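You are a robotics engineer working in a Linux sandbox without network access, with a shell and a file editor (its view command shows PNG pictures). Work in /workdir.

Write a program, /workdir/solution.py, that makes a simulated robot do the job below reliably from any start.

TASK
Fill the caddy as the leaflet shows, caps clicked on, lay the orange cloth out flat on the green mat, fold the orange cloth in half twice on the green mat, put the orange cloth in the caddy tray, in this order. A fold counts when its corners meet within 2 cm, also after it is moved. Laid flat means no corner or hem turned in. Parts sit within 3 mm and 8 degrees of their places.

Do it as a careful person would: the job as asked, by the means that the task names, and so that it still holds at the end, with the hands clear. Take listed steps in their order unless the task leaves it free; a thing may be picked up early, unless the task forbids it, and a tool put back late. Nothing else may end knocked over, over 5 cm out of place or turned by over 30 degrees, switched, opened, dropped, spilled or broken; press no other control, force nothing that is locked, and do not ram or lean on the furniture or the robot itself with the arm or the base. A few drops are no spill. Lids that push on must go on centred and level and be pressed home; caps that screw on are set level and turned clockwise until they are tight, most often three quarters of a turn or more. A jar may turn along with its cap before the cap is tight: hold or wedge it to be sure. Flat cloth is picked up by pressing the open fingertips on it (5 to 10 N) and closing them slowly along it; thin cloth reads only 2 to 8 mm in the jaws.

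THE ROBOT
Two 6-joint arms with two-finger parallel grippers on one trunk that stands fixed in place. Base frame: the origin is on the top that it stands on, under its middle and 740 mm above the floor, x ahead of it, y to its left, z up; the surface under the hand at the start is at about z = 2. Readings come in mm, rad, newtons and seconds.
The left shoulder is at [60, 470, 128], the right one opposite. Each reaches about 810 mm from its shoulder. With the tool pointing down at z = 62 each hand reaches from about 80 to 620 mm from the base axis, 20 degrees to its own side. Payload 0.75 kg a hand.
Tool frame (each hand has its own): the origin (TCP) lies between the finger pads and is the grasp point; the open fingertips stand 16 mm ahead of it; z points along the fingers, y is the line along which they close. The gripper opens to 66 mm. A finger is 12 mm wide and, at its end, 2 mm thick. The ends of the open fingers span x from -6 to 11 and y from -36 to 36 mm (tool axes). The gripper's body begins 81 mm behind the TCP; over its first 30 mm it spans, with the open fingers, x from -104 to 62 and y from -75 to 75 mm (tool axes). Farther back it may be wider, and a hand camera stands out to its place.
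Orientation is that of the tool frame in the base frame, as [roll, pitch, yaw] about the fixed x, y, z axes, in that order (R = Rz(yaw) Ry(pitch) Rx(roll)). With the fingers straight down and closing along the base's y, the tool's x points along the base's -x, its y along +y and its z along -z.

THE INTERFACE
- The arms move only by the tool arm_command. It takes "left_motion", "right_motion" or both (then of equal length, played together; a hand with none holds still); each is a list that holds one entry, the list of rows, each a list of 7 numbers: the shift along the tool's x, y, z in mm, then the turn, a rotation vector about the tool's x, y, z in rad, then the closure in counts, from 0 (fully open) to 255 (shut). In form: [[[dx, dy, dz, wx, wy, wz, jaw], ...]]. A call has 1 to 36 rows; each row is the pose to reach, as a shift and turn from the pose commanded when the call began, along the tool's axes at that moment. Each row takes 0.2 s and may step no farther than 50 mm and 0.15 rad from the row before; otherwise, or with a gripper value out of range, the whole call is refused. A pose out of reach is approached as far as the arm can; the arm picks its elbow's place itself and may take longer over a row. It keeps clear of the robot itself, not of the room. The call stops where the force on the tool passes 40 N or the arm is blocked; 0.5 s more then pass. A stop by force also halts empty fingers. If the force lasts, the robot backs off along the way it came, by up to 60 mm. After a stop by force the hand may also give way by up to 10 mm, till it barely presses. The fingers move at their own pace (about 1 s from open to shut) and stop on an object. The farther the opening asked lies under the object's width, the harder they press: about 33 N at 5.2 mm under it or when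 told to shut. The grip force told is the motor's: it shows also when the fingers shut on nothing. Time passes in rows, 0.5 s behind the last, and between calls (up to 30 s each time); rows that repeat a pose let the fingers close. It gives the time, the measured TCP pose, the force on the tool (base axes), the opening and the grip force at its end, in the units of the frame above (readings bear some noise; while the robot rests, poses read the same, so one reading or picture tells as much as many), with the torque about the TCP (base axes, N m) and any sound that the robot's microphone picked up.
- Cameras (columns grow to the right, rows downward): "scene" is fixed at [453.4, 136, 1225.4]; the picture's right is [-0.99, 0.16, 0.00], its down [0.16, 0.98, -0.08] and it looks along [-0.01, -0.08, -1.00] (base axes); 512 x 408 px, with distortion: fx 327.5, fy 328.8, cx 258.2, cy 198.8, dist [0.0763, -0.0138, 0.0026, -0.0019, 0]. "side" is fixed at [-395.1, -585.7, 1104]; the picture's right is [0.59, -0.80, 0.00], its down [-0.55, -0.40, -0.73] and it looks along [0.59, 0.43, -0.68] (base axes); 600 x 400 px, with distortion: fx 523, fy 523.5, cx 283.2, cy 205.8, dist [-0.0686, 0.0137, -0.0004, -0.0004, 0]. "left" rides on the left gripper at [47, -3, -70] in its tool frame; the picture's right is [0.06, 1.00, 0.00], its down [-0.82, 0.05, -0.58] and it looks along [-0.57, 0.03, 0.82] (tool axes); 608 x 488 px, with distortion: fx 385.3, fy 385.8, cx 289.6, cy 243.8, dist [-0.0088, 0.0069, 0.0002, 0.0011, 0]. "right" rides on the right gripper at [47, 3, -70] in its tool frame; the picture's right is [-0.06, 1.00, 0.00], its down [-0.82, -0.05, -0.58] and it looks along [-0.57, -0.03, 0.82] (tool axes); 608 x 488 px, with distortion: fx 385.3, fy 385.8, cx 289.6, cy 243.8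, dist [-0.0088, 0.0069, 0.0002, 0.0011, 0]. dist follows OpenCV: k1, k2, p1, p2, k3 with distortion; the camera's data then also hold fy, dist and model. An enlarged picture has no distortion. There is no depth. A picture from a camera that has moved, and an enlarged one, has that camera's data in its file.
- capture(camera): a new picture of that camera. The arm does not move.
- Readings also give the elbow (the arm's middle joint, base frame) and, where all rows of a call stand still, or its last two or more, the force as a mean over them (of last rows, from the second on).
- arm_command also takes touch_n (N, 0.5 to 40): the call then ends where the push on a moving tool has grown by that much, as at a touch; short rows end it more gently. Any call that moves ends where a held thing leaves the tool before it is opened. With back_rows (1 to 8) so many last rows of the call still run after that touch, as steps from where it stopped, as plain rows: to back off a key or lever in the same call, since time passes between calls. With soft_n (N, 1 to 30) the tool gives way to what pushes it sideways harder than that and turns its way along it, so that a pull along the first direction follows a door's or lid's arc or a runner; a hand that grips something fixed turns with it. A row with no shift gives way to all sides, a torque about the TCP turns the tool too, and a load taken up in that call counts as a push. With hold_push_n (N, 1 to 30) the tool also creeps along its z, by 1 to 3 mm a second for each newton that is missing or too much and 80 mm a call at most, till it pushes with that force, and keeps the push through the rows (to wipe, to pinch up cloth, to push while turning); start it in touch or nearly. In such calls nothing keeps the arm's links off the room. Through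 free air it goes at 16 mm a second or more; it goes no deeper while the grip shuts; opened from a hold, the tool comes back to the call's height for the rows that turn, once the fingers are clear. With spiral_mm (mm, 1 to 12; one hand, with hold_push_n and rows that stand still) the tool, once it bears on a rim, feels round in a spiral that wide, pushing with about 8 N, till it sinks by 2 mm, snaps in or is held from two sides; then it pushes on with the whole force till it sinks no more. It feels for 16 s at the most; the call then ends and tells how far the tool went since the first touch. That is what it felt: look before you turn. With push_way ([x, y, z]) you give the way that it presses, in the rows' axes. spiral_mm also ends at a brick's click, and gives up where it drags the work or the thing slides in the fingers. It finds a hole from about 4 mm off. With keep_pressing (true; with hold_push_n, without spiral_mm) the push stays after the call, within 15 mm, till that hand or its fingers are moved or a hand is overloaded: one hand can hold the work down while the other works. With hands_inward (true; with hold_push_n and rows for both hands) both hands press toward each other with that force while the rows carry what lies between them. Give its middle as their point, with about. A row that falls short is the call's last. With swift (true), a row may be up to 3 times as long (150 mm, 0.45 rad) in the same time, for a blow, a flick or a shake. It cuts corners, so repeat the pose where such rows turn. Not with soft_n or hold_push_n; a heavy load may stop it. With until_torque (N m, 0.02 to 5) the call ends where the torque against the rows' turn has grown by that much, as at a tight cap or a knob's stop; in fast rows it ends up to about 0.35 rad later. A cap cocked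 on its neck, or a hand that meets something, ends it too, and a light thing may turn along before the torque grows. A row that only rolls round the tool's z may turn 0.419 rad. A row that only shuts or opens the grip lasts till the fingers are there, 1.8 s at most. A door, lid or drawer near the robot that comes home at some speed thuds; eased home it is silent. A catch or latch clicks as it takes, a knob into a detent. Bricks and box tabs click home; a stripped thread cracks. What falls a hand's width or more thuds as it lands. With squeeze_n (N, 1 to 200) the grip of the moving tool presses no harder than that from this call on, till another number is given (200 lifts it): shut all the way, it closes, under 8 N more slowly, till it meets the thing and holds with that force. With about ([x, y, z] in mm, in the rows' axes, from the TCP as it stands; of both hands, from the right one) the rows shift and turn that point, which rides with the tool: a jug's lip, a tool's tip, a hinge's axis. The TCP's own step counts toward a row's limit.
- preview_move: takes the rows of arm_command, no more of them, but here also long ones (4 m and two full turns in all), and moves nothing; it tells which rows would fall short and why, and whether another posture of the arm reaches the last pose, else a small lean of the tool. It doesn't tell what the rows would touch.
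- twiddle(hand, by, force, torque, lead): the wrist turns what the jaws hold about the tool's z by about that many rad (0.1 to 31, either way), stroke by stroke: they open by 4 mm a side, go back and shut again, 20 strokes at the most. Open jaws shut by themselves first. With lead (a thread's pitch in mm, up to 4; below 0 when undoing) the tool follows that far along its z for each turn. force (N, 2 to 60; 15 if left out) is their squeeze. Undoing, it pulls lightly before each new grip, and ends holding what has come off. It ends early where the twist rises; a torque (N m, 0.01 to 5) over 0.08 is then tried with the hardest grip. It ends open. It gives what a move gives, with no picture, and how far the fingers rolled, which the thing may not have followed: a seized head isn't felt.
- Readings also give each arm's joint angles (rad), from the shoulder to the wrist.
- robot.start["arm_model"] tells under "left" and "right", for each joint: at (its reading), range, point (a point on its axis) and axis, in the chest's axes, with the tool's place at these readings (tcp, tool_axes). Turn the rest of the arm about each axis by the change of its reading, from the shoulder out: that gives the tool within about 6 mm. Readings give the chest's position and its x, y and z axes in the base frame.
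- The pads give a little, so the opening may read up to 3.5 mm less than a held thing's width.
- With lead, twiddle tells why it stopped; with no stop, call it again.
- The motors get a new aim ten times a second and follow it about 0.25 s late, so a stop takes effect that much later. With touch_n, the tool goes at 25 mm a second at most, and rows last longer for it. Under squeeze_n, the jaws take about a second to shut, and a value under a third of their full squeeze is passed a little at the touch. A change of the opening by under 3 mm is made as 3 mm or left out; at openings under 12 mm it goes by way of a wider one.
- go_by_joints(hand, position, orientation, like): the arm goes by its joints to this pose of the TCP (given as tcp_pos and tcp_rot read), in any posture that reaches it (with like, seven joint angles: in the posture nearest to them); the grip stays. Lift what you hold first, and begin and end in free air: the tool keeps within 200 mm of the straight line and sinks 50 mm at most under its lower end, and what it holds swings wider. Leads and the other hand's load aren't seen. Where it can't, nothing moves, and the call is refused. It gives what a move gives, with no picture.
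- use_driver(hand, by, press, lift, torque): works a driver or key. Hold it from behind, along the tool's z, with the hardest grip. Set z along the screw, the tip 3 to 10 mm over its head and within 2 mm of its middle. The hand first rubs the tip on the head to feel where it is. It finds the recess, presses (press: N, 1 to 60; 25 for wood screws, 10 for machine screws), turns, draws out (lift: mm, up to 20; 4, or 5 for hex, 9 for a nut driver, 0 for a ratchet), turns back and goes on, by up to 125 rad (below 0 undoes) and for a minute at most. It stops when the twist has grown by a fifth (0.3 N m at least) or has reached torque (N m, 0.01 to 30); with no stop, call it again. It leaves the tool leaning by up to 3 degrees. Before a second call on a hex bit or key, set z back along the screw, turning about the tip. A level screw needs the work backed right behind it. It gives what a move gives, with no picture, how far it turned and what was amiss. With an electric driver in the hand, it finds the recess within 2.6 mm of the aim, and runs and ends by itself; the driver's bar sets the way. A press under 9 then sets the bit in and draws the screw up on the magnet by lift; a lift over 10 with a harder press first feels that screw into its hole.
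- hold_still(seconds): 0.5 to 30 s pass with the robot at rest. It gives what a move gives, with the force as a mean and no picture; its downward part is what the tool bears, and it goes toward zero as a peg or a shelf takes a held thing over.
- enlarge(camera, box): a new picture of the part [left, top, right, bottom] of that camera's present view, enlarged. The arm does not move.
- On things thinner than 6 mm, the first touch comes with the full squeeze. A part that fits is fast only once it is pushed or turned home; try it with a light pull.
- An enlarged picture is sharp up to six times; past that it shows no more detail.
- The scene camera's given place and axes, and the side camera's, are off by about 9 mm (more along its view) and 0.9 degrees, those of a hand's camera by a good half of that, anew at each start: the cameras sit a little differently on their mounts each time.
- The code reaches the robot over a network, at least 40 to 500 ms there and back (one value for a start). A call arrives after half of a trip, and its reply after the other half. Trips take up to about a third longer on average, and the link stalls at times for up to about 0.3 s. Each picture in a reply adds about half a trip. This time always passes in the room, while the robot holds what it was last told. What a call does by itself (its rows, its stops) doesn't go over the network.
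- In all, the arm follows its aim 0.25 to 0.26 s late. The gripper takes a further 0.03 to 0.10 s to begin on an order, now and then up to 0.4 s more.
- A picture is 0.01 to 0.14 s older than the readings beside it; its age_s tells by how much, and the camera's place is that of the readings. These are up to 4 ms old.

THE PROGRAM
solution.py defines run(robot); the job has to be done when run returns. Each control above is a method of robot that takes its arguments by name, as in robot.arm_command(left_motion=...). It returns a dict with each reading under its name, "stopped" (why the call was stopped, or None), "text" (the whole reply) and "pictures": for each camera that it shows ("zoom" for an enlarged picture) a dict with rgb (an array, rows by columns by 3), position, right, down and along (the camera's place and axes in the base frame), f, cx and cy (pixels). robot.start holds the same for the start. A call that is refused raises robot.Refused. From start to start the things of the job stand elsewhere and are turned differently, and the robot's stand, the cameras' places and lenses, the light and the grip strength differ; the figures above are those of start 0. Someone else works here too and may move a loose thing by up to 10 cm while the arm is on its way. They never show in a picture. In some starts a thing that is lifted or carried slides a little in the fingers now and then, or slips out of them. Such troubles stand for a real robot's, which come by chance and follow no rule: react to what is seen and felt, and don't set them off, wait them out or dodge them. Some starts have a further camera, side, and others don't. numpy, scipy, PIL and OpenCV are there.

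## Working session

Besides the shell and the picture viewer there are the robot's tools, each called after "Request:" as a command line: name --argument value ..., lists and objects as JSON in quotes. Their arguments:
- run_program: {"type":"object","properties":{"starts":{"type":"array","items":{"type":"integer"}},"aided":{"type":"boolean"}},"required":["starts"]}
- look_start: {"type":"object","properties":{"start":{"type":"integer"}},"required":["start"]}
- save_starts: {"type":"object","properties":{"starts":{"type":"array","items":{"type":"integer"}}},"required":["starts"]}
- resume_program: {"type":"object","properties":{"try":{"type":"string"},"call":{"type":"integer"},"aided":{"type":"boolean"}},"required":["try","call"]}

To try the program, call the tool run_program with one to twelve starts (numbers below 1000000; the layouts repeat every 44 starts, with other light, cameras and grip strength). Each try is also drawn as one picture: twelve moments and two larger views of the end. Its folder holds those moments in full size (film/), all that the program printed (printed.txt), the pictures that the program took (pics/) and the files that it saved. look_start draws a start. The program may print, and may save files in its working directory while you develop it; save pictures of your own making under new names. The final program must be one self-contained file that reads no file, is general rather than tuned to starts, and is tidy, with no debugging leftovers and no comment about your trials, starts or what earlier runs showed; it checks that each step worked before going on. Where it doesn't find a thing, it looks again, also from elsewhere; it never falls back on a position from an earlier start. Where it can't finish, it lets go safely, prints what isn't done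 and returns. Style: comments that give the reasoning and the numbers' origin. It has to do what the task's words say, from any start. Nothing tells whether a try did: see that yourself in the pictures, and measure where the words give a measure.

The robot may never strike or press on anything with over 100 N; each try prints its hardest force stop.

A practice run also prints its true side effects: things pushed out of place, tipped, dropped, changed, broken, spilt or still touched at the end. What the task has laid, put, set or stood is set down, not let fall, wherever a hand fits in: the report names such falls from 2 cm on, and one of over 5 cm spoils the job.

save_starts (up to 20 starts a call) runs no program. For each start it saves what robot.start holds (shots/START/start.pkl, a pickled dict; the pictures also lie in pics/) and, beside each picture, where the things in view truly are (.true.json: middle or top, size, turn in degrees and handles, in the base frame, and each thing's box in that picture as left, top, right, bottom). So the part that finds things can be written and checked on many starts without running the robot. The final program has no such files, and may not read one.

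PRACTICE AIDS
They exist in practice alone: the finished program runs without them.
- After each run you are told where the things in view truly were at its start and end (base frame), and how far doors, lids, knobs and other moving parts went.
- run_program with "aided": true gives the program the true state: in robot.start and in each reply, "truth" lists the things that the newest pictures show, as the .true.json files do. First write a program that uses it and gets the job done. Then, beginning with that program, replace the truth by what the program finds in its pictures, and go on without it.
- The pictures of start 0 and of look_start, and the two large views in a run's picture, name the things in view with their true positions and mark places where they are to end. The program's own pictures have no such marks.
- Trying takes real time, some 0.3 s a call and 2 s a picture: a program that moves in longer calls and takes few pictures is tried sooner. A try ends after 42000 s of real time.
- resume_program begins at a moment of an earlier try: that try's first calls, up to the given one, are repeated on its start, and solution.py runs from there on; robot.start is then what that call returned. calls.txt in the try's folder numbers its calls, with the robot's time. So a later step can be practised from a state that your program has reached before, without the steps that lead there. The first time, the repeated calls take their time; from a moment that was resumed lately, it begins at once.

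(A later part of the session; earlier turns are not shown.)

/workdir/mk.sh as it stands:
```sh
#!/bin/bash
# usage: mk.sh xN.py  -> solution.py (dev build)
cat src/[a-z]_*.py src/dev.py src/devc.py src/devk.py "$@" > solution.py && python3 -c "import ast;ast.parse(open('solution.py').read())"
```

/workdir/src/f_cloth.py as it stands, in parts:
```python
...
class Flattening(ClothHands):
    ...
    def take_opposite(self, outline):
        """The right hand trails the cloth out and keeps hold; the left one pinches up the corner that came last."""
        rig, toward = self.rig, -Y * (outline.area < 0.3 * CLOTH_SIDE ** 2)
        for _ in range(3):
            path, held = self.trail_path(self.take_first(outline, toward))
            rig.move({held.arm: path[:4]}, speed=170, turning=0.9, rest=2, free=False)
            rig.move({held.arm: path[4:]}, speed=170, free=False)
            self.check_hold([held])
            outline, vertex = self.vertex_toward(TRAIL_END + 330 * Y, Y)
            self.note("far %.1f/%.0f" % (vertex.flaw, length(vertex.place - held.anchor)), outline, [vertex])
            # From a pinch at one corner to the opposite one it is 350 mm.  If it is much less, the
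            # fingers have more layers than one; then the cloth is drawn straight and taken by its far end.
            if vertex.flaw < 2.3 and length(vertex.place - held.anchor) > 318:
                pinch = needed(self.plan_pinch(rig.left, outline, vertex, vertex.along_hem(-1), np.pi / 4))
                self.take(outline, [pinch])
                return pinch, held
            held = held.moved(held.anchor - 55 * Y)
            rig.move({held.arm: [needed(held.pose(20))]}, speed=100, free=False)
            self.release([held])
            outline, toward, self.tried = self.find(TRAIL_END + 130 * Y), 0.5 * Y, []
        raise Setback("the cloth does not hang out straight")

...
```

```bash
cd /workdir; sed -n 285,370p src/f_cloth.py
```

```text
# ---------------------------------------------------------------------------
# Laying the cloth out flat.
#
# A cloth that hangs from one corner has the opposite one lowest, and one that hangs from both has
# the other two lowest.  So the right hand trails the heap out by a corner, the left takes the far
# one, and they lay the cloth down as a triangle.  The right hand changes over to its apex, and
# they lay it again from these two neighbours.  The last wrinkles are wiped out.
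# ---------------------------------------------------------------------------

# The trail runs near the robot, where the right hand gets high enough and the left one reaches its far end.
TRAIL_START, TRAIL_END = np.array([230.0, 20.0, CLOTH_TOP]), np.array([230.0, -415.0, CLOTH_TOP])

NARROWEST = 185.0  # between upright hands, each 150 mm wide


class Pinch:
    """One fingertip stays at `anchor`, and the other comes to it from `anchor + PINCH_WIDTH * out`."""

    def __init__(self, hands, arm, anchor, out, yaw, vertex):
        self.hands, self.arm, self.anchor, self.out, self.yaw, self.vertex = hands, arm, anchor, out, yaw, vertex
        self.beyond, self.planned_only = vertex.place - anchor, True

    def moved(self, anchor, angle=0.0):
        other = copy.copy(self)
        other.anchor, other.yaw = anchor, self.yaw + angle
        other.out, other.beyond = turn(Z * angle) @ self.out, turn(Z * angle) @ self.beyond
        return other

    def open_pose(self, height=0.0, grounded=True):
        tip = self.anchor + self.out * PINCH_WIDTH / 2 + Z * height
        return self.hands.hand_at(self.arm, tip, self.yaw, grounded, self.planned_only)

    def pose(self, height=0.0, grounded=False):
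        return self.hands.hand_at(self.arm, self.anchor + Z * height, self.yaw, grounded, self.planned_only)


def needed(pose):
    if not pose:
        raise Setback("a hand has no room there")
    return pose


class Flattening(ClothHands):
    def __init__(self, rig):
        super().__init__(rig)
        # The cloth is laid toward the robot, and as near to its middle line as the mat allows.
        self.spot = self.mat.world([-20, min(-55 - self.mat.place[1], 58), CLOTH_TOP])
        self.along, self.left_way = self.mat.axes[:, 0], self.mat.axes[:, 1]
        self.tried = []  # where pinches were tried in vain since the cloth was last laid

    def plan_pinch(self, arm, outline, vertex, out, angle=0.0):
        """A pinch that closes along `out`, which is along a hem: the cloth buckles most readily that way.

        Of the two yaws that do so, the hand takes the one that suits a later turn by `angle`.
        """
        own = arm.heading(vertex.place) - angle / 2
        for twist in (0, 0.2, -0.2, 0.4, -0.4):
            along = turn(Z * twist) @ out
            anchor = outline.pinch_near(vertex.place, along, PINCH_WIDTH, 7) - along * PINCH_WIDTH / 2
            pinch = Pinch(self, arm, anchor, along, own + wrap(2 * (bearing(along) + np.pi / 2 - own)) / 2, vertex)
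            if pinch.open_pose(0) and pinch.open_pose(110, False) and pinch.pose(0, True) and pinch.pose(40):
                return pinch
        return None

    def take(self, outline, pinches):
        """Each hand pinches up its vertex, after a look from close by; one that misses tries farther in."""
        rig, cameras = self.rig, outline.cameras
        self.tried += [p.vertex.place for p in pinches]
        self.hover({p.arm: p.open_pose(110, False) for p in pinches})
        for inset in (7, 11, 16):
            spots = {}
            for p in pinches:
                close = Outline(cameras + [rig.picture(p.arm)], p.vertex.place, 110)
                near = close.rim[length(close.rim - p.vertex.place) < (30 if cameras else 50)] if close.found else []
                if not len(near):
                    raise Setback("the cloth is not where it was")
                vertex = near[np.argmax(near @ p.vertex.outward)]
                middle = close.pinch_near(vertex, p.out, PINCH_WIDTH, inset)
                p.anchor = middle - p.out * PINCH_WIDTH / 2
                p.beyond, p.planned_only = vertex - p.anchor, False
                spots[p.arm] = (middle, needed(p.open_pose())[1])
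            self.touch(spots, PINCH_WIDTH, 6)
            self.slide({p.arm: (-PINCH_WIDTH / 2 * p.out, SHUT) for p in pinches}, 6)
            self.note("shut")
            pinches, cameras = [p for p in pinches if not holds(p.arm)], []
```

```bash
cd /workdir; cat src/g_fold.py; cat x30.py; cat src/devk.py
```

```text
# ---------------------------------------------------------------------------
# Folding the cloth and putting it away.
#
# A cloth that hangs from the line of its fold has its halves level by their own weight, so the
# first fold is made by lifting it there and laying it down from its hems.  A pinch from above takes
# only the top layer of two; so for the second fold one hand raises the near end by the fold that
# it still holds, the other gets a finger under both corners, and they turn that end over like a page.
# ---------------------------------------------------------------------------

FLAT_LEAN = 1.0  # with the jaws wide open, the gripper's body then just clears the table


def upper_side(axes):
    """The way from the lower finger to the upper one."""
    return axes[:, 1] * np.sign(axes[2, 1])


def lower_finger_at(point, axes, width):
    return tip_pose(point + (width / 2 + 1) * upper_side(axes), axes)


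def lower_finger_of(arm):
    return tip_of(arm) - (arm.width / 2 + 1) * upper_side(arm.pose[1])


class Folding(Flattening):
    def __init__(self, rig):
        super().__init__(rig)
        # Folded once, the cloth lies along the mat's x, where each arm reaches both its ends.
        self.middle = self.mat.world([-29, min(-90 - self.mat.place[1], 10), CLOTH_TOP])

    def trim(self, arms, within=2.5):
        """Shifts the commands by what the tools lack of their targets; unlike settle() it learns nothing from that."""
        for _ in range(3):
            rows = {arm: [(arm.forward(arm.goal), arm.aim)] for arm in arms if length(arm.pose[0] - arm.target[0]) > within}
            if not rows:
                return
            for arm in rows:
                arm.aim = (arm.aim[0] + 0.8 * (arm.pose[0] - arm.target[0]), arm.aim[1])
            self.rig.send(rows)

    def shift_and_grip(self, orders):
        """Each hand works its fingers evenly while it goes to a pose; orders are (pose, jaw)."""
        rows = {}
        for arm, (pose, arm.jaw) in orders.items():
            plan = self.rig.rows_for(arm, [between(arm.target or arm.pose, pose, share) for share in np.linspace(0.2, 1, 6)])
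            rows[arm], arm.target = [(arm.forward(q), arm.command_for(q)) for q in plan], pose
        self.rig.send(rows, gradually=True)

    def trailing(self, arm, tip, axes, tilt):
        """The pose with the fingers tilted toward the cloth that trails to the right, as far as they can be."""
        for angle in np.arange(tilt, -0.01, -0.05):
            pose = tip_pose(tip, turn(-self.along * angle) @ axes)
            if arm.reaches(pose, 0.7):
                return pose
        return self.eased(arm, tip, turn(-self.along * tilt * (arm is self.rig.left)) @ axes)

    def fold_first(self, outline):
        """Returns the outline of the cloth folded once.  The left hand still holds the fold's near end."""
        rig, right = self.rig, self.rig.right
        far_left, far_right, near_right, near_left = outline.corners(X)
        near, far = (near_left + near_right) / 2, (far_left + far_right) / 2
        line = unit(far - near)
        spots = {}
        for arm, end, inward in zip(rig.arms, (near, far), (line, -line)):
            tip = outline.edge(end, inward) + 11 * inward
            spots[arm] = tip, needed(self.hand_at(arm, tip, bearing(-line), True))[1]
        self.hover({arm: self.facing(arm, *spot) for arm, spot in spots.items()})
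        for arm, inward in zip(rig.arms, (line, -line)):
            # The close look tells how far the hem is; where its middle is, the corners told better.
            tip, axes = spots[arm]
            spots[arm] = Outline([rig.picture(arm)], tip, 120).edge(tip - 11 * inward, inward, 14) + 11 * inward, axes
        missed = rig.arms
        for width in (33, 39, 45):
            missed = self.pinch({arm: spots[arm] for arm in missed}, width)
            if not missed:
                break
            self.lift(missed, 35)
        else:
            raise Setback("the pinch missed the cloth")
        self.lift(rig.arms, 45)
        middle, span = (spots[right][0] + spots[rig.left][0]) / 2, length(spots[right][0] - spots[rig.left][0])
        end, angle = self.middle + 55 * self.left_way, wrap(bearing(self.along) - bearing(line))

        def go(steps, **options):
            rig.move({arm: [self.trailing(arm, at_height(place, z) + side * span / 2 * turn(Z * angle * share) @ line,
                                          tool_axes(bearing(-line) + angle * share), tilt) for place, z, share, tilt in steps]
                      for arm, side in zip(rig.arms, (-1, 1))}, speed=105, free=False, **options)

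        # The hems touch down with the hands at 125 mm.  They are brought in at a glancing angle and
        # then drawn along, so that no corner stays turned under.
        reach = (end[1] + 262)
        steps = [(end - back * self.left_way, z, 1, tilt) for back, z, tilt in
                 ((reach, 158, 0.4), (reach - 18, 133, 0.45), (reach - 62, 110, 0.5), (reach - 165, 30, 0.6), (0, 15, 0.6))]
        go([(middle + 0.15 * (steps[0][0] - middle), 160, 0, 0), ((middle + steps[0][0]) / 2, 165, 0.5, 0.2), steps[0]], rest=3)
        self.note("hang")
        go(steps[1:])
        self.note("laid")
        place, axes = right.pose
        right.target = None
        self.shift_and_grip({right: ((place + 12 * self.left_way, axes), jaw_for(30))})
        self.lift([right], 110)
        views = (rig.view_of(right, self.middle, 0, lean, 0, 420, 0.15) for lean in np.arange(0, 0.9, 0.1))
        rig.swing({right: next(pose for pose in views if right.reaches(pose, 0.6))}, jaws={right: 0})
        return Outline([rig.look(right)], self.middle)

    def fold_second(self, outline):
        rig, left, right = self.rig, self.rig.left, self.rig.right
        _, far_corner, near_corner, _ = outline.corners(X)
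        along = unit(far_corner - near_corner)
        inward = np.cross(Z, along)
        # The raised end comes forward by so much that it doesn't draw the rest along, and toward the
        # corners by so much that its hem stays all but taut.
        fold_start, fold_axes = at_height(tip_of(left) - 18 * inward + 22 * along, 70), left.pose[1]
        left.target = None
        rig.move({left: [tip_pose(fold_start, fold_axes)]}, speed=60, free=False)
        self.trim([left], 5)
        outline = Outline([rig.picture(right)], self.middle)
        far_fold, far_corner, near_corner = (outline.farthest(way) for way in (along + inward, along - inward, -along - inward))
        self.shot("lifted %s" % np.round([far_fold[:2], far_corner[:2], near_corner[:2]]).tolist())
        # The right hand leans away from the left one throughout: a turn in the cloth's plane would warp it.
        upright = turn(along * 0.42) @ tool_axes(bearing(along), 0, -np.pi / 2)
        flat = turn(-inward * FLAT_LEAN) @ upright

        def finger(depth, aside, z):
            return lower_finger_at(at_height(near_corner + depth * along + aside * inward, z), flat, FULL_WIDTH)

        rig.swing({right: finger(-35, -50, 70)}, jaws={right: 0})
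        rig.move({right: [finger(-25, 10, 25), finger(-8, 58, 8)]}, speed=110)
        self.trim([right])
        self.shot("before", right)
        for pose in (finger(20, 58, 6), finger(20, 30, 6)):
            rig.move({right: [pose]}, speed=50, free=False)
            self.trim([right])
            self.shot("slid", right)
        corner_start = at_height(near_corner + 20 * along + 28 * inward, 16)
        self.shift_and_grip({right: (tip_pose(corner_start, flat), SHUT)})
        self.shot("clamped", right)
        if right.width < HELD:
            raise Setback("the fingers missed the corners")
        held = tip_of(right) - near_corner
        fold_end = at_height(far_fold - 13 * along - 17 * inward, 20)
        corner_end = at_height(far_corner - (held @ along - 4) * along + (held @ inward - 3) * inward, 15)
        paths = {left: [], right: []}
        for share in np.linspace(0, 1, 11)[1:]:
            rise, turned = np.sin(np.pi * share), min(1, 1.6 * share)
            paths[left].append(self.eased(left, fold_start + share * (fold_end - fold_start) + rise * (62 * Z + 12 * inward),
                                          fold_axes @ turn(-Z * np.pi * turned)))
            axes = turn(inward * FLAT_LEAN * min(1, 1.3 * share)) @ flat
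            paths[right].append(self.eased(right, corner_start + share * (corner_end - corner_start) + rise * 82 * Z, axes))
        rig.move(paths, speed=90, turning=0.8, free=False)
        self.trim(rig.arms, 3)
        self.shot("over %s" % np.round([fold_end[:2], corner_end[:2]]).tolist(), right, left)
        if min(left.width, right.width) < HELD:
            raise Setback("the cloth slipped out")
        # The left hand's lower finger stays between the layers while it opens.  The right hand's
        # near finger stays too, and then strokes the corners down, which stand up in front of it.
        fold_axes, stroking = left.target[1], turn(-inward * 0.2) @ right.target[1]
        self.shift_and_grip({left: (lower_finger_at(fold_end, fold_axes, 22), jaw_for(22)),
                             right: (lower_finger_at(corner_end, stroking, 36), jaw_for(36))})
        self.shot("open", right)
        rig.move({left: [lower_finger_at(fold_end + step, fold_axes, 22) for step in (24 * inward + 8 * Z, 40 * inward + 70 * Z)],
                  right: [lower_finger_at(corner_end + 22 * along - 14 * inward + z * Z, stroking, 36) for z in (0, 90)]},
                 speed=60, free=False)
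        self.shot("off", right)
        for arm in rig.arms:
            rig.fix_aim(arm)

    def is_folded(self, outline, size):
        """Whether the outline is a full rectangle of this size; a layer that is off would make it larger."""
        measured = outline.box(X)[1]
        self.note("box %s fill %.3f hidden %d" % (measured.round(), outline.area / measured.prod(), len(outline.cut)), outline)
        return np.all(np.abs(measured - size) < self.fold_slack) and outline.area > 0.8 * measured.prod()

    def carry(self, outline):
        """The left hand takes the second fold, which ties all layers together, and tows the cloth into the tray."""
        rig, arm, caddy = self.rig, self.rig.left, self.rig.caddy
        _, _, near_right, near_left = outline.corners(X)
        tail = outline.box(X)[0][:, 0]

        def hand(tail):
            """The fingers close across the fold, the outer one lower.  For the reach's sake they lean along it too."""
            return turn(Z * bearing(tail)) @ turn(-Y * 0.45) @ turn(-X * 0.35 * tail[0] ** 2) @ tool_axes(np.pi / 2)

        edge = outline.edge((near_right + near_left) / 2, tail)
        for depth in (26, 32, 38):
            self.hover({arm: drawn_back((edge, hand(tail)), 110)})
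            edge = Outline([rig.picture(arm)], edge, 120).edge(edge, tail, 20)
            # The outer finger slides on the mat, and pushes the edge up against the inner one, which stays.
            self.touch({arm: (edge + (depth - 8) / 2 * tail + 8 * Z, hand(tail))}, (depth + 8) / 0.9, 4)
            self.shot("down", arm)
            self.slide({arm: ((depth + 8) / 2 * tail, SHUT)}, 4, 11)
            if arm.width > HELD:
                break
            self.lift([arm], 35)
        else:
            raise Setback("the pinch missed the cloth")
        self.shot("pinched", arm)
        self.lift([arm], 10)
        way, tray = caddy.axes[:, 1], caddy.world(TRAY_MIDDLE)
        route = [tip_of(arm)] + [at_height(tray + ahead * way + aside * X, z) for ahead, aside, z in
                                 (((edge - tray) @ way + 25, -30, 18), (-190, -16, 20), (-125, -8, 46), (-70, -5, 46), (20, -5, 32), (58, -12, 14))]
        path = []
        for start, end in zip(route, route[1:]):
            count = 1 + int(length(end - start) / 25)
            for k in range(count):
                # The hand turns as the cloth does, which follows it like a trailer 200 mm long.
                tail = unit(at_height(200 * tail - (end - start) / count, 0))
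                path.append(tip_pose(start + (k + 1) / count * (end - start), hand(tail)))
        rig.move({arm: path}, speed=100, free=False)
        self.trim([arm], 4)
        self.shot("in", arm)
        rig.stay({arm: jaw_for(30)}, rows=3)
        rig.move({arm: [raised(path[-1], 40), raised(path[-1], 130)]}, speed=80, free=False)
        self.shot("off", arm)
        rig.fix_aim(arm)

    def fold(self, around):
        """Returns the outline of the cloth, folded twice.  A fold that came out badly is laid flat again."""
        for _ in range(self.fold_tries):
            outline = self.flatten(around)
            self.note("flat", outline)
            around = self.middle
            try:
                outline = self.fold_first(outline)
                if self.is_folded(outline, (CLOTH_SIDE, CLOTH_SIDE / 2)):
                    self.fold_second(outline)
                    outline = self.find(around + 69 * X)
                    if self.is_folded(outline, CLOTH_SIDE / 2):
                        return outline
            except Setback as setback:
                self.note("setback %s" % setback)
            self.let_go()
        raise Trouble("the cloth could not be folded neatly")
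def job(rig):
    r=rig.robot; r.quiet=True; DEV['shots']=0; rig.survey(); save_state(); rig.caddy.empty=set(); w=Folding(rig)
    o=w.fold(rig.mat.world([0,-330,0])); w.carry(o); o=w.look(rig.caddy.world(TRAY_MIDDLE)); w.is_folded(o,138); w.note('end',o)
def run(robot): dev_run(robot,job)


# ---- dev: cloth notes ----
def _cnote(self,tag,o=None,pair=()):
    rig=self.rig; r=rig.robot
    if 'orange cloth' in r.truth:
        c=r.truth['orange cloth']; C=tw(c['own_corners']); t=f"{C.round().astype(int).tolist()} {c['lies_open']} {c['top_z']}"
    else: C=np.zeros((4,3)); t=''
    extra=' '.join('c%d:%.0f/%.2f'%(np.argmin(length(C-v.place)),length(C-v.place).min(),v.belief) for v in pair)
    print(f"K #{len(r.log)+DEV.get('base',0)} t={r.last.get('time_s',0):.0f} w={time.time()-r.t0:.0f} |{tag} {extra}| {[a.width for a in rig.arms]} |{t}")
    if o is not None and not DEV.get('dry'):
        n=len(r.log)+DEV.get('base',0); save_state()
        pickle.dump(dict(cams=[{k:v for k,v in c.__dict__.items() if k!="smooth"} for c in o.cameras],around=o.origin+330,C=C,mat=rig.mat.place,tag=tag,marks=[(v.place,v.place) for v in pair]),open(f'o{n:03d}.pkl','wb'))
ClothHands.note=_cnote
Flattening.rounds=12; Folding.fold_slack=40; Folding.fold_tries=1
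def _shot(self,tag,*arms):
    if DEV.get('shots',1):
        for a in arms: self.rig.picture(a)
    self.note(tag+' '+' '.join(str(tip_of(a).round().astype(int)).replace(' ',',') for a in self.rig.arms))
ClothHands.shot=_shot
```

```bash
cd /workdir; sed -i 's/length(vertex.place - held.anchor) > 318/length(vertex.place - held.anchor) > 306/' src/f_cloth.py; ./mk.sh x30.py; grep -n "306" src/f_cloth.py
```

```text
435:            if vertex.flaw < 2.3 and length(vertex.place - held.anchor) > 306:
```

Request:
run_program --starts '[2,9,10,14,19,22,26,38]' --aided true

```text
start 2: the program ran to its end; ended at 176 s after 95 calls; force stops 0; side effects: ck cloth is still touched; picture: runs/053_start2/film.png
truly, at the start (base frame, mm): screen spray middle [657.0, 304.0, 45.0], turned -129.0 degrees; putty pot middle [499.0, 484.0, 22.0], turned -152.0 degrees; red dust brush middle [663.0, 216.0, 39.0], turned -74.0 degrees; yellow swab tube middle [504.0, 308.0, 35.0], turned -109.0 degrees; teal spray cap middle [672.0, 74.0, 13.0], turned -77.0 degrees; purple pot cap middle [609.0, 366.0, 5.0], turned -14.0 degrees; black tube cap middle [547.0, 377.0, 7.0], turned -16.0 degrees; orange cloth middle [294.0, -376.0, 21.0], its own corners [[261.0, -414.0, 1.0], [331.0, -473.0, 1.0], [273.0, -443.0, 45.0], [328.0, -278.0, 1.0]], 22% lying open; green mat top [374.0, -40.0, 2.0], turned -90.0 degrees; caddy tray top [306.0, 280.0, 4.0], turned -90.0 degrees; yellow mended phone middle [467.0, 755.0, 77.0], turned -90.0 degrees; green mended phone middle [467.0, 675.0, 77.0], turned -90.0 degrees; test charger middle [345.0, 795.0, 19.0], turned -90.0 degrees; blue mended phone middle [467.0, 835.0, 77.0], turned -90.0 degrees; black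 mended phone middle [467.0, 595.0, 77.0], turned -90.0 degrees; charging lead plug middle [324.0, 602.0, 4.0], turned 0.0 degrees
truly, at the end (base frame, mm): screen spray middle [657.0, 304.0, 45.0], turned -129.0 degrees; putty pot middle [499.0, 484.0, 22.0], turned -152.0 degrees; red dust brush middle [663.0, 216.0, 39.0], turned -74.0 degrees; yellow swab tube middle [504.0, 308.0, 35.0], turned -109.0 degrees; teal spray cap middle [672.0, 74.0, 13.0], turned -77.0 degrees; purple pot cap middle [609.0, 366.0, 5.0], turned -14.0 degrees; black tube cap middle [547.0, 377.0, 7.0], turned -16.0 degrees; orange cloth middle [255.0, 32.0, 280.0], its own corners [[223.0, 8.0, 364.0], [272.0, -12.0, 185.0], [296.0, 71.0, 129.0], [269.0, -1.0, 259.0]], 11% lying open; green mat top [374.0, -40.0, 2.0], turned -90.0 degrees; caddy tray top [306.0, 280.0, 4.0], turned -90.0 degrees; white charging lead middle [303.0, 494.0, 2.0]; white charging lead middle [225.0, 494.0, 2.0]; care caddy middle [337.0, 280.0, 12.0], turned -90.0 degrees; white charging lead middle [381.0, 494.0, 2.0]; black mended phone middle [467.0, 595.0, 77.0], turned -90.0 degrees; charging lead plug middle [282.0, 602.0, 4.0], turned 0.0 degrees

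start 9: the program ran to its end; ended at 107 s after 72 calls; force stops 0; side effects: ck cloth is still touched; picture: runs/053_start9/film.png
truly, at the start (base frame, mm): screen spray middle [560.0, 211.0, 45.0], turned -65.0 degrees; putty pot middle [559.0, 459.0, 22.0], turned -73.0 degrees; red dust brush middle [542.0, 346.0, 39.0], turned -116.0 degrees; yellow swab tube middle [657.0, 203.0, 35.0], turned 74.0 degrees; teal spray cap middle [474.0, 450.0, 13.0], turned -63.0 degrees; purple pot cap middle [633.0, 7.0, 5.0], turned -84.0 degrees; black tube cap middle [635.0, 327.0, 7.0], turned 54.0 degrees; orange cloth middle [354.0, -392.0, 23.0], its own corners [[329.0, -436.0, 1.0], [405.0, -491.0, 1.0], [346.0, -469.0, 20.0], [328.0, -303.0, 1.0]], 21% lying open; green mat top [374.0, -40.0, 2.0], turned -90.0 degrees; caddy tray top [306.0, 280.0, 4.0], turned -90.0 degrees; test charger middle [345.0, 795.0, 19.0], turned -90.0 degrees; yellow mended phone middle [467.0, 755.0, 77.0], turned -90.0 degrees; green mended phone middle [467.0, 675.0, 77.0], turned -90.0 degrees; blue mended phone middle [467.0, 835.0, 77.0], turned -90.0 degrees; charging lead plug middle [282.0, 602.0, 4.0], turned 0.0 degrees; charging lead plug middle [246.0, 602.0, 4.0], turned 0.0 degrees
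truly, at the end (base frame, mm): screen spray middle [560.0, 211.0, 45.0], turned -65.0 degrees; putty pot middle [559.0, 459.0, 22.0], turned -73.0 degrees; red dust brush middle [542.0, 346.0, 39.0], turned -116.0 degrees; yellow swab tube middle [657.0, 203.0, 35.0], turned 74.0 degrees; teal spray cap middle [474.0, 450.0, 13.0], turned -63.0 degrees; purple pot cap middle [633.0, 7.0, 5.0], turned -84.0 degrees; black tube cap middle [635.0, 327.0, 7.0], turned 54.0 degrees; orange cloth middle [249.0, 39.0, 260.0], its own corners [[215.0, 37.0, 189.0], [271.0, 64.0, 117.0], [246.0, 74.0, 186.0], [237.0, 7.0, 344.0]], 13% lying open; green mat top [374.0, -40.0, 2.0], turned -90.0 degrees; caddy tray top [306.0, 280.0, 4.0], turned -90.0 degrees; white charging lead middle [303.0, 494.0, 2.0]; care caddy middle [337.0, 280.0, 12.0], turned -90.0 degrees; white charging lead middle [381.0, 494.0, 2.0]; white charging lead middle [225.0, 494.0, 2.0]; black mended phone middle [467.0, 595.0, 77.0], turned -90.0 degrees; charging lead plug middle [360.0, 602.0, 4.0], turned 0.0 degrees

start 10: the program ran to its end; ended at 116 s after 68 calls; force stops 0; side effects: ck cloth is still touched; picture: runs/053_start10/film.png
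truly, at the start (base frame, mm): screen spray middle [661.0, 253.0, 45.0], turned -46.0 degrees; putty pot middle [625.0, -15.0, 22.0], turned 48.0 degrees; red dust brush middle [581.0, 103.0, 39.0], turned -122.0 degrees; yellow swab tube middle [577.0, 416.0, 35.0], turned 78.0 degrees; teal spray cap middle [543.0, 273.0, 13.0], turned -173.0 degrees; purple pot cap middle [538.0, 167.0, 5.0], turned 30.0 degrees; black tube cap middle [475.0, 413.0, 7.0], turned -12.0 degrees; orange cloth middle [324.0, -454.0, 23.0], its own corners [[289.0, -455.0, 1.0], [329.0, -543.0, 1.0], [270.0, -472.0, 40.0], [378.0, -355.0, 2.0]], 19% lying open; green mat top [374.0, -90.0, 2.0], turned -90.0 degrees; caddy tray top [306.0, 230.0, 4.0], turned -90.0 degrees; test charger middle [345.0, 745.0, 19.0], turned -90.0 degrees; yellow mended phone middle [467.0, 705.0, 77.0], turned -90.0 degrees; blue mended phone middle [467.0, 785.0, 77.0], turned -90.0 degrees; green mended phone middle [467.0, 625.0, 77.0], turned -90.0 degrees; white mended phone middle [467.0, 865.0, 77.0], turned -90.0 degrees; black mended phone middle [467.0, 545.0, 77.0], turned -90.0 degrees
truly, at the end (base frame, mm): screen spray middle [661.0, 253.0, 45.0], turned -46.0 degrees; putty pot middle [625.0, -15.0, 22.0], turned 48.0 degrees; red dust brush middle [581.0, 103.0, 39.0], turned -122.0 degrees; yellow swab tube middle [577.0, 416.0, 35.0], turned 78.0 degrees; teal spray cap middle [543.0, 273.0, 13.0], turned -173.0 degrees; purple pot cap middle [538.0, 167.0, 5.0], turned 30.0 degrees; black tube cap middle [475.0, 413.0, 7.0], turned -12.0 degrees; orange cloth middle [253.0, 31.0, 220.0], its own corners [[229.0, 9.0, 166.0], [293.0, 82.0, 58.0], [228.0, -20.0, 146.0], [238.0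, 6.0, 356.0]], 18% lying open; green mat top [374.0, -90.0, 2.0], turned -90.0 degrees; caddy tray top [306.0, 230.0, 4.0], turned -90.0 degrees; white charging lead middle [303.0, 444.0, 2.0]; white charging lead middle [225.0, 444.0, 2.0]; white charging lead middle [381.0, 444.0, 2.0]; black mended phone middle [467.0, 545.0, 77.0], turned -90.0 degrees; charging lead plug middle [282.0, 552.0, 4.0], turned 0.0 degrees; charging lead plug middle [324.0, 552.0, 4.0], turned 0.0 degrees

start 14: the program ran to its end; ended at 531 s after 305 calls; force stops 0; side effects: ck cloth on the floor; picture: runs/053_start14/film.png
truly, at the start (base frame, mm): screen spray middle [506.0, 259.0, 45.0], turned -78.0 degrees; putty pot middle [670.0, 296.0, 22.0], turned 136.0 degrees; red dust brush middle [524.0, 202.0, 39.0], turned -87.0 degrees; yellow swab tube middle [524.0, 508.0, 35.0], turned 11.0 degrees; teal spray cap middle [695.0, 86.0, 13.0], turned -30.0 degrees; purple pot cap middle [565.0, 392.0, 5.0], turned 52.0 degrees; black tube cap middle [594.0, 86.0, 7.0], turned 19.0 degrees; orange cloth middle [421.0, -372.0, 23.0], its own corners [[379.0, -409.0, 1.0], [418.0, -478.0, 1.0], [376.0, -410.0, 45.0], [470.0, -321.0, 1.0]], 19% lying open; green mat top [374.0, -40.0, 2.0], turned -90.0 degrees; caddy tray top [306.0, 280.0, 4.0], turned -90.0 degrees; yellow mended phone middle [467.0, 755.0, 77.0], turned -90.0 degrees; green mended phone middle [467.0, 675.0, 77.0], turned -90.0 degrees; test charger middle [345.0, 795.0, 19.0], turned -90.0 degrees; blue mended phone middle [467.0, 835.0, 77.0], turned -90.0 degrees; black mended phone middle [467.0, 595.0, 77.0], turned -90.0 degrees; charging lead plug middle [324.0, 602.0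, 4.0], turned 0.0 degrees
truly, at the end (base frame, mm): screen spray middle [506.0, 259.0, 45.0], turned -78.0 degrees; putty pot middle [670.0, 296.0, 22.0], turned 136.0 degrees; red dust brush middle [524.0, 202.0, 39.0], turned -87.0 degrees; yellow swab tube middle [524.0, 508.0, 35.0], turned 11.0 degrees; teal spray cap middle [695.0, 86.0, 13.0], turned -30.0 degrees; purple pot cap middle [565.0, 392.0, 5.0], turned 52.0 degrees; black tube cap middle [594.0, 86.0, 7.0], turned 19.0 degrees; orange cloth middle [500.0, -474.0, -730.0], its own corners [[489.0, -415.0, -739.0], [501.0, -462.0, -715.0], [492.0, -636.0, -727.0], [406.0, -503.0, -739.0]], 29% lying open; green mat top [374.0, -40.0, 2.0], turned -90.0 degrees; caddy tray top [306.0, 280.0, 4.0], turned -90.0 degrees; care caddy middle [337.0, 280.0, 12.0], turned -90.0 degrees; white charging lead middle [225.0, 494.0, 2.0]; white charging lead middle [303.0, 494.0, 2.0]; white charging lead middle [381.0, 494.0, 2.0]

start 19: the program ran to its end; ended at 371 s after 236 calls; force stops 0; side effects: none; picture: runs/053_start19/film.png
truly, at the start (base frame, mm): screen spray middle [699.0, 282.0, 45.0], turned 176.0 degrees; putty pot middle [658.0, 363.0, 22.0], turned -29.0 degrees; red dust brush middle [547.0, 263.0, 39.0], turned -75.0 degrees; yellow swab tube middle [508.0, 252.0, 35.0], turned -173.0 degrees; teal spray cap middle [502.0, 379.0, 13.0], turned 120.0 degrees; purple pot cap middle [485.0, 478.0, 5.0], turned -19.0 degrees; black tube cap middle [686.0, 82.0, 7.0], turned 86.0 degrees; orange cloth middle [356.0, -383.0, 25.0], its own corners [[330.0, -424.0, 1.0], [412.0, -464.0, 1.0], [356.0, -461.0, 21.0], [365.0, -308.0, 1.0]], 20% lying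 open; green mat top [374.0, -40.0, 2.0], turned -90.0 degrees; caddy tray top [306.0, 280.0, 4.0], turned -90.0 degrees; test charger middle [345.0, 795.0, 19.0], turned -90.0 degrees; yellow mended phone middle [467.0, 755.0, 77.0], turned -90.0 degrees; green mended phone middle [467.0, 675.0, 77.0], turned -90.0 degrees; blue mended phone middle [467.0, 835.0, 77.0], turned -90.0 degrees; charging lead plug middle [282.0, 602.0, 4.0], turned 0.0 degrees; charging lead plug middle [324.0, 602.0, 4.0], turned 0.0 degrees
truly, at the end (base frame, mm): screen spray middle [699.0, 282.0, 45.0], turned 176.0 degrees; putty pot middle [658.0, 363.0, 22.0], turned -29.0 degrees; red dust brush middle [547.0, 263.0, 39.0], turned -75.0 degrees; yellow swab tube middle [508.0, 252.0, 35.0], turned -173.0 degrees; teal spray cap middle [502.0, 379.0, 13.0], turned 120.0 degrees; purple pot cap middle [485.0, 478.0, 5.0], turned -19.0 degrees; black tube cap middle [686.0, 82.0, 7.0], turned 86.0 degrees; orange cloth middle [312.0, 289.0, 7.0], its own corners [[271.0, 202.0, 11.0], [275.0, 204.0, 9.0], [277.0, 207.0, 10.0], [282.0, 206.0, 10.0]], 27% lying open; green mat top [374.0, -40.0, 2.0], turned -90.0 degrees; caddy tray top [306.0, 281.0, 4.0], turned -90.0 degrees; white charging lead middle [225.0, 494.0, 2.0]; white charging lead middle [303.0, 494.0, 2.0]; care caddy middle [337.0, 281.0, 12.0], turned -90.0 degrees; charging lead plug middle [204.0, 602.0, 4.0], turned 0.0 degrees; white charging lead middle [381.0, 494.0, 2.0]; charging lead plug middle [246.0, 602.0, 4.0], turned 0.0 degrees

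start 22: the program ran to its end; ended at 660 s after 387 calls; force stops 0; side effects: none; picture: runs/053_start22/film.png
truly, at the start (base frame, mm): screen spray middle [578.0, 436.0, 45.0], turned 147.0 degrees; putty pot middle [495.0, 419.0, 22.0], turned -105.0 degrees; red dust brush middle [691.0, 193.0, 39.0], turned -90.0 degrees; yellow swab tube middle [664.0, 59.0, 35.0], turned 82.0 degrees; teal spray cap middle [680.0, 261.0, 13.0], turned -9.0 degrees; purple pot cap middle [534.0, 332.0, 5.0], turned -100.0 degrees; black tube cap middle [606.0, 118.0, 7.0], turned -120.0 degrees; orange cloth middle [316.0, -370.0, 20.0], its own corners [[283.0, -399.0, 1.0], [365.0, -457.0, 1.0], [299.0, -436.0, 21.0], [313.0, -280.0, 1.0]], 20% lying open; green mat top [374.0, -40.0, 2.0], turned -90.0 degrees; caddy tray top [306.0, 280.0, 4.0], turned -90.0 degrees; test charger middle [345.0, 795.0, 19.0], turned -90.0 degrees; yellow mended phone middle [467.0, 755.0, 77.0], turned -90.0 degrees; green mended phone middle [467.0, 675.0, 77.0], turned -90.0 degrees; blue mended phone middle [467.0, 835.0, 77.0], turned -90.0 degrees; charging lead plug middle [324.0, 602.0, 4.0], turned 0.0 degrees; charging lead plug middle [282.0, 602.0, 4.0], turned 0.0 degrees
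truly, at the end (base frame, mm): screen spray middle [578.0, 436.0, 45.0], turned 147.0 degrees; putty pot middle [495.0, 419.0, 22.0], turned -105.0 degrees; red dust brush middle [691.0, 193.0, 39.0], turned -90.0 degrees; yellow swab tube middle [664.0, 59.0, 35.0], turned 82.0 degrees; teal spray cap middle [680.0, 261.0, 13.0], turned -9.0 degrees; purple pot cap middle [534.0, 332.0, 5.0], turned -100.0 degrees; black tube cap middle [606.0, 118.0, 7.0], turned -120.0 degrees; orange cloth middle [309.0, 282.0, 7.0], its own corners [[280.0, 196.0, 8.0], [270.0, 197.0, 6.0], [270.0, 196.0, 5.0], [270.0, 205.0, 11.0]], 26% lying open; green mat top [374.0, -40.0, 2.0], turned -90.0 degrees; caddy tray top [306.0, 280.0, 4.0], turned -90.0 degrees; white charging lead middle [225.0, 494.0, 2.0]; white charging lead middle [303.0, 494.0, 2.0]; care caddy middle [337.0, 280.0, 12.0], turned -90.0 degrees; charging lead plug middle [204.0, 602.0, 4.0], turned 0.0 degrees; white charging lead middle [381.0, 494.0, 2.0]; charging lead plug middle [246.0, 602.0, 4.0], turned 0.0 degrees

start 26: the program ran to its end; ended at 219 s after 127 calls; force stops 0; side effects: ck cloth is still touched; picture: runs/053_start26/film.png
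truly, at the start (base frame, mm): screen spray middle [660.0, 297.0, 45.0], turned 61.0 degrees; putty pot middle [688.0, 61.0, 22.0], turned -71.0 degrees; red dust brush middle [600.0, 271.0, 39.0], turned -101.0 degrees; yellow swab tube middle [629.0, 79.0, 35.0], turned 121.0 degrees; teal spray cap middle [524.0, 273.0, 13.0], turned -169.0 degrees; purple pot cap middle [522.0, 198.0, 5.0], turned 103.0 degrees; black tube cap middle [626.0, 201.0, 7.0], turned -59.0 degrees; orange cloth middle [350.0, -439.0, 21.0], its own corners [[340.0, -459.0, 1.0], [418.0, -509.0, 17.0], [354.0, -506.0, 21.0], [366.0, -367.0, 5.0]], 20% lying open; green mat top [374.0, -90.0, 2.0], turned -90.0 degrees; caddy tray top [306.0, 230.0, 4.0], turned -90.0 degrees; yellow mended phone middle [467.0, 705.0, 77.0], turned -90.0 degrees; blue mended phone middle [467.0, 785.0, 77.0], turned -90.0 degrees; test charger middle [345.0, 745.0, 19.0], turned -90.0 degrees; green mended phone middle [467.0, 625.0, 77.0], turned -90.0 degrees; white mended phone middle [467.0, 865.0, 77.0], turned -90.0 degrees; black mended phone middle [467.0, 545.0, 77.0], turned -90.0 degrees
truly, at the end (base frame, mm): screen spray middle [660.0, 297.0, 45.0], turned 61.0 degrees; putty pot middle [688.0, 61.0, 22.0], turned -71.0 degrees; red dust brush middle [600.0, 271.0, 39.0], turned -101.0 degrees; yellow swab tube middle [629.0, 79.0, 35.0], turned 121.0 degrees; teal spray cap middle [524.0, 273.0, 13.0], turned -169.0 degrees; purple pot cap middle [522.0, 198.0, 5.0], turned 103.0 degrees; black tube cap middle [626.0, 201.0, 7.0], turned -59.0 degrees; orange cloth middle [231.0, 34.0, 252.0], its own corners [[260.0, 18.0, 175.0], [177.0, 72.0, 106.0], [251.0, -11.0, 188.0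], [230.0, 1.0, 344.0]], 16% lying open; green mat top [374.0, -90.0, 2.0], turned -90.0 degrees; caddy tray top [306.0, 230.0, 4.0], turned -90.0 degrees; white charging lead middle [303.0, 444.0, 2.0]; white charging lead middle [225.0, 444.0, 2.0]; white charging lead middle [381.0, 444.0, 2.0]; black mended phone middle [467.0, 545.0, 77.0], turned -90.0 degrees; charging lead plug middle [282.0, 552.0, 4.0], turned 0.0 degrees; charging lead plug middle [324.0, 552.0, 4.0], turned 0.0 degrees

start 38: the program ran to its end; ended at 286 s after 171 calls; force stops 0; side effects: none; picture: runs/053_start38/film.png
truly, at the start (base frame, mm): screen spray middle [619.0, 83.0, 45.0], turned -108.0 degrees; putty pot middle [523.0, 134.0, 22.0], turned 31.0 degrees; red dust brush middle [509.0, 207.0, 39.0], turned -100.0 degrees; yellow swab tube middle [463.0, 348.0, 35.0], turned 18.0 degrees; teal spray cap middle [685.0, 154.0, 13.0], turned -50.0 degrees; purple pot cap middle [696.0, 227.0, 5.0], turned -83.0 degrees; black tube cap middle [686.0, 109.0, 7.0], turned 69.0 degrees; orange cloth middle [315.0, -457.0, 21.0], its own corners [[271.0, -486.0, 1.0], [320.0, -558.0, 1.0], [276.0, -512.0, 46.0], [389.0, -376.0, 4.0]], 20% lying open; green mat top [374.0, -140.0, 2.0], turned -90.0 degrees; caddy tray top [306.0, 180.0, 4.0], turned -90.0 degrees; yellow mended phone middle [467.0, 655.0, 77.0], turned -90.0 degrees; blue mended phone middle [467.0, 735.0, 77.0], turned -90.0 degrees; test charger middle [345.0, 695.0, 19.0], turned -90.0 degrees; green mended phone middle [467.0, 575.0, 77.0], turned -90.0 degrees; white mended phone middle [467.0, 815.0, 77.0], turned -90.0 degrees; black mended phone middle [467.0, 495.0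, 77.0], turned -90.0 degrees
truly, at the end (base frame, mm): screen spray middle [619.0, 83.0, 45.0], turned -108.0 degrees; putty pot middle [523.0, 134.0, 22.0], turned 31.0 degrees; red dust brush middle [509.0, 207.0, 39.0], turned -100.0 degrees; yellow swab tube middle [463.0, 348.0, 35.0], turned 18.0 degrees; teal spray cap middle [685.0, 154.0, 13.0], turned -50.0 degrees; purple pot cap middle [696.0, 227.0, 5.0], turned -83.0 degrees; black tube cap middle [686.0, 109.0, 7.0], turned 69.0 degrees; orange cloth middle [286.0, -148.0, 16.0], its own corners [[259.0, -119.0, 11.0], [297.0, -198.0, 3.0], [337.0, -265.0, 6.0], [261.0, -104.0, 3.0]], 30% lying open; green mat top [374.0, -140.0, 2.0], turned -90.0 degrees; caddy tray top [306.0, 180.0, 4.0], turned -90.0 degrees; white charging lead middle [303.0, 394.0, 2.0]; black mended phone middle [467.0, 495.0, 77.0], turned -90.0 degrees; white charging lead middle [225.0, 394.0, 2.0]; white charging lead middle [381.0, 394.0, 2.0]; charging lead plug middle [282.0, 502.0, 4.0], turned 0.0 degrees; charging lead plug middle [324.0, 502.0, 4.0], turned 0.0 degrees
```

```bash
cd /workdir; cat kl.py; python3 kl.py 053 all | cut -c1-190 | head -230
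```

```text
"""compact cloth log: kl.py RUN starts|all [tags regex]"""
import sys,re,glob,ast,numpy as np
run=sys.argv[1]; S=sys.argv[2].split(',') if sys.argv[2]!='all' else sorted((d.split('start')[1] for d in glob.glob(f'runs/{run}_start*')),key=int); pat=sys.argv[3] if len(sys.argv)>3 else None
for s in S:
    out=[]
    for l in open(f'runs/{run}_start{s}/out.txt'):
        if l.startswith('K '):
            h,tag,wd,t=l.rstrip().split('|'); tag=tag.strip(); n=h.split()[1]
            C=np.array(ast.literal_eval(t[:t.rindex(']')+1])) if t else None; op=t.split()[-2] if t else ''
            if pat:
                if re.search(pat,tag): out.append(f'\n  {n} {tag} {wd.strip()} {t.replace(" ","").replace("]]","]] ")}')
            elif tag.startswith('square'): out.append(f' {n}[{tag.split()[1][:4]}/{op}]')
            elif tag.startswith('pair'): out.append(' P('+' '.join(x.split('/')[0] for x in tag.split()[2:])+')')
            elif tag.startswith('taut'): out.append('t'+tag.split()[1]+'/'+tag.split()[3])
            elif tag.startswith('setback'): out.append(' !'+tag[8:40])
            elif tag in('shut','pinch'): out.append('x' if '0.0' in wd.replace(' ','').strip('[]').split(',') else '.')
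            elif tag.startswith('box'): out.append(f' {tag}')
            elif tag in('smooth','flat','end'): out.append(' '+tag.upper())
            elif re.match('trail|far|apex',tag): out.append(' '+tag.rsplit('/',1)[0].replace(' ',''))
        elif re.match(r'VARIANT|\w*(Error|Trouble|Setback|Refused)',l): out.append(' '+l.strip()[:90])
    print(s,''.join(out))
2  #38[0.18/0.22] trailc1:3. far6.7/238c3:5 trailc2:5. far1.1/284c0:7 trailc0:7. !the right hand cannot reach [ 22
9  #38[0.17/0.21] trailc1:2. far1.4/251c3:3 trailc3:5. !the right hand cannot reach [ 22
10  #38[0.17/0.19] trailc1:3. far0.8/266c3:3 trailc3:1. !the right hand cannot reach [ 22
14  #38[0.16/0.19] trailc1:6. far0.8/295c3:2 trailc3:2. far1.6/297c1:9 trailc1:25. far1.4/309c3:10.t343/278 apex0.7c0:14.t187/183 #137[0.83/0.85] trailc2:2. far2.0/315c0:5.t343/276 apex3.5c1
19  #38[0.16/0.2] trailc1:2x. far7.6/287c0:37 trailc0:16x. far0.4/341c2:2.t352/307 apex4.2c3:12.t229/188 #137[0.94/0.95] SMOOTH #153[0.98/0.98] SMOOTH #171[0.97/0.98] FLAT. box [284. 146.] f
22  #38[0.16/0.2] trailc1:3. far1.7/239c3:15 trailc1:3. far4.3/249c3:26 trailc1:3. far3.9/254c3:22 !the cloth does not hang out stra #121[0.28/0.32] trailc1:13. far1.2/254c3:7 trailc3:12. !t
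26  #38[0.19/0.2] trailc1:22. far1.1/315c3:3.t335/283 apex0.6c0:14.t200/186 #95[0.84/0.86] trailc3:3xx. !the right hand cannot reach [ 22
38  #38[0.18/0.2] trailc1:6. far0.7/312c3:3.t346/274 apex0.7c0:6.t199/188 #91[0.95/0.96] SMOOTH #107[0.97/0.98] SMOOTH #125[0.97/1.0] SMOOTH #141[0.98/0.99] FLAT. !a move was stopped: stoppe
```

```bash
cd /workdir; python3 kl.py 053 14,19,22,38 | fold -w 220 | head -40; for s in 2 9 38; do grep -v "^K " runs/053_start$s/out.txt | tail -12 | cut -c1-220; done
```

```text
14  #38[0.16/0.19] trailc1:6. far0.8/295c3:2 trailc3:2. far1.6/297c1:9 trailc1:25. far1.4/309c3:10.t343/278 apex0.7c0:14.t187/183 #137[0.83/0.85] trailc2:2. far2.0/315c0:5.t343/276 apex3.5c1:3.t207/186 #194[0.76/0.78] tr
ailc2:6. far4.9/314c0:24 trailc0:8. !a move was stopped: out of reach #256[0.21/0.19] trailc3:49xxx !the pinch missed the cloth
19  #38[0.16/0.2] trailc1:2x. far7.6/287c0:37 trailc0:16x. far0.4/341c2:2.t352/307 apex4.2c3:12.t229/188 #137[0.94/0.95] SMOOTH #153[0.98/0.98] SMOOTH #171[0.97/0.98] FLAT. box [284. 146.] fill 0.961 hidden 65 box [138. 
141.] fill 0.959 hidden 0 box [154. 136.] fill 0.943 hidden 0 END
22  #38[0.16/0.2] trailc1:3. far1.7/239c3:15 trailc1:3. far4.3/249c3:26 trailc1:3. far3.9/254c3:22 !the cloth does not hang out stra #121[0.28/0.32] trailc1:13. far1.2/254c3:7 trailc3:12. !the right hand cannot reach [22
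6 #171[0.32/0.34] trailc1:3. far1.1/243c3:5 trailc3:9. !the right hand cannot reach [226 #232[0.29/0.32] trailc1:33. far1.0/314c3:5.t343/273 apex1.5c0:8.t207/188 #287[0.93/0.97] SMOOTH #303[0.97/0.97] SMOOTH #319[0.97/0.
99] FLAT. box [282. 146.] fill 0.955 hidden 25 box [137. 136.] fill 0.981 hidden 0 box [148. 137.] fill 0.945 hidden 0 END
38  #38[0.18/0.2] trailc1:6. far0.7/312c3:3.t346/274 apex0.7c0:6.t199/188 #91[0.95/0.96] SMOOTH #107[0.97/0.98] SMOOTH #125[0.97/1.0] SMOOTH #141[0.98/0.99] FLAT. !a move was stopped: stopped in r
    self.let_go()
    ~~~~~~~~~~~^^
  File "solution.py", line 1975, in let_go
    rig.move(paths, speed=120, free=False)
    ~~~~~~~~^^^^^^^^^^^^^^^^^^^^^^^^^^^^^^
  File "solution.py", line 707, in move
    plans = {arm: self.rows_for(arm, poses[arm] + poses[arm][-1:] * rest) for arm in paths}
                  ~~~~~~~~~~~~~^^^^^^^^^^^^^^^^^^^^^^^^^^^^^^^^^^^^^^^^^^
  File "solution.py", line 690, in rows_for
    raise Setback("the %s hand cannot reach %s" % (arm.name, poses[-1][0].round()))
<run_path>.Setback: the right hand cannot reach [ 437. -149.   26.]

    self.let_go()
    ~~~~~~~~~~~^^
  File "solution.py", line 1975, in let_go
    rig.move(paths, speed=120, free=False)
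    ~~~~~~~~^^^^^^^^^^^^^^^^^^^^^^^^^^^^^^
  File "solution.py", line 707, in move
    plans = {arm: self.rows_for(arm, poses[arm] + poses[arm][-1:] * rest) for arm in paths}
                  ~~~~~~~~~~~~~^^^^^^^^^^^^^^^^^^^^^^^^^^^^^^^^^^^^^^^^^^
  File "solution.py", line 690, in rows_for
    raise Setback("the %s hand cannot reach %s" % (arm.name, poses[-1][0].round()))
<run_path>.Setback: the right hand cannot reach [ 437. -150.   26.]

  #141 sight right n=134 share=1.00 tip moved [ 0.5 -0.2  0.4] rot 0.08
     #158 TEXT stopped in row 8 (left hand): the held thing left the tool; the commanded pose is now the measured one
Traceback (most recent call last):
  File "solution.py", line 2595, in dev_run
    try: job(rig)
         ~~~^^^^^
  File "solution.py", line 2658, in job
    o=w.fold(rig.mat.world([0,-330,0])); w.carry(o); o=w.look(rig.caddy.world(TRAY_MIDDLE)); w.is_folded(o,138); w.note('end',o)
  File "solution.py", line 2539, in fold
    raise Trouble("the cloth could not be folded neatly")
<run_path>.Trouble: the cloth could not be folded neatly
```

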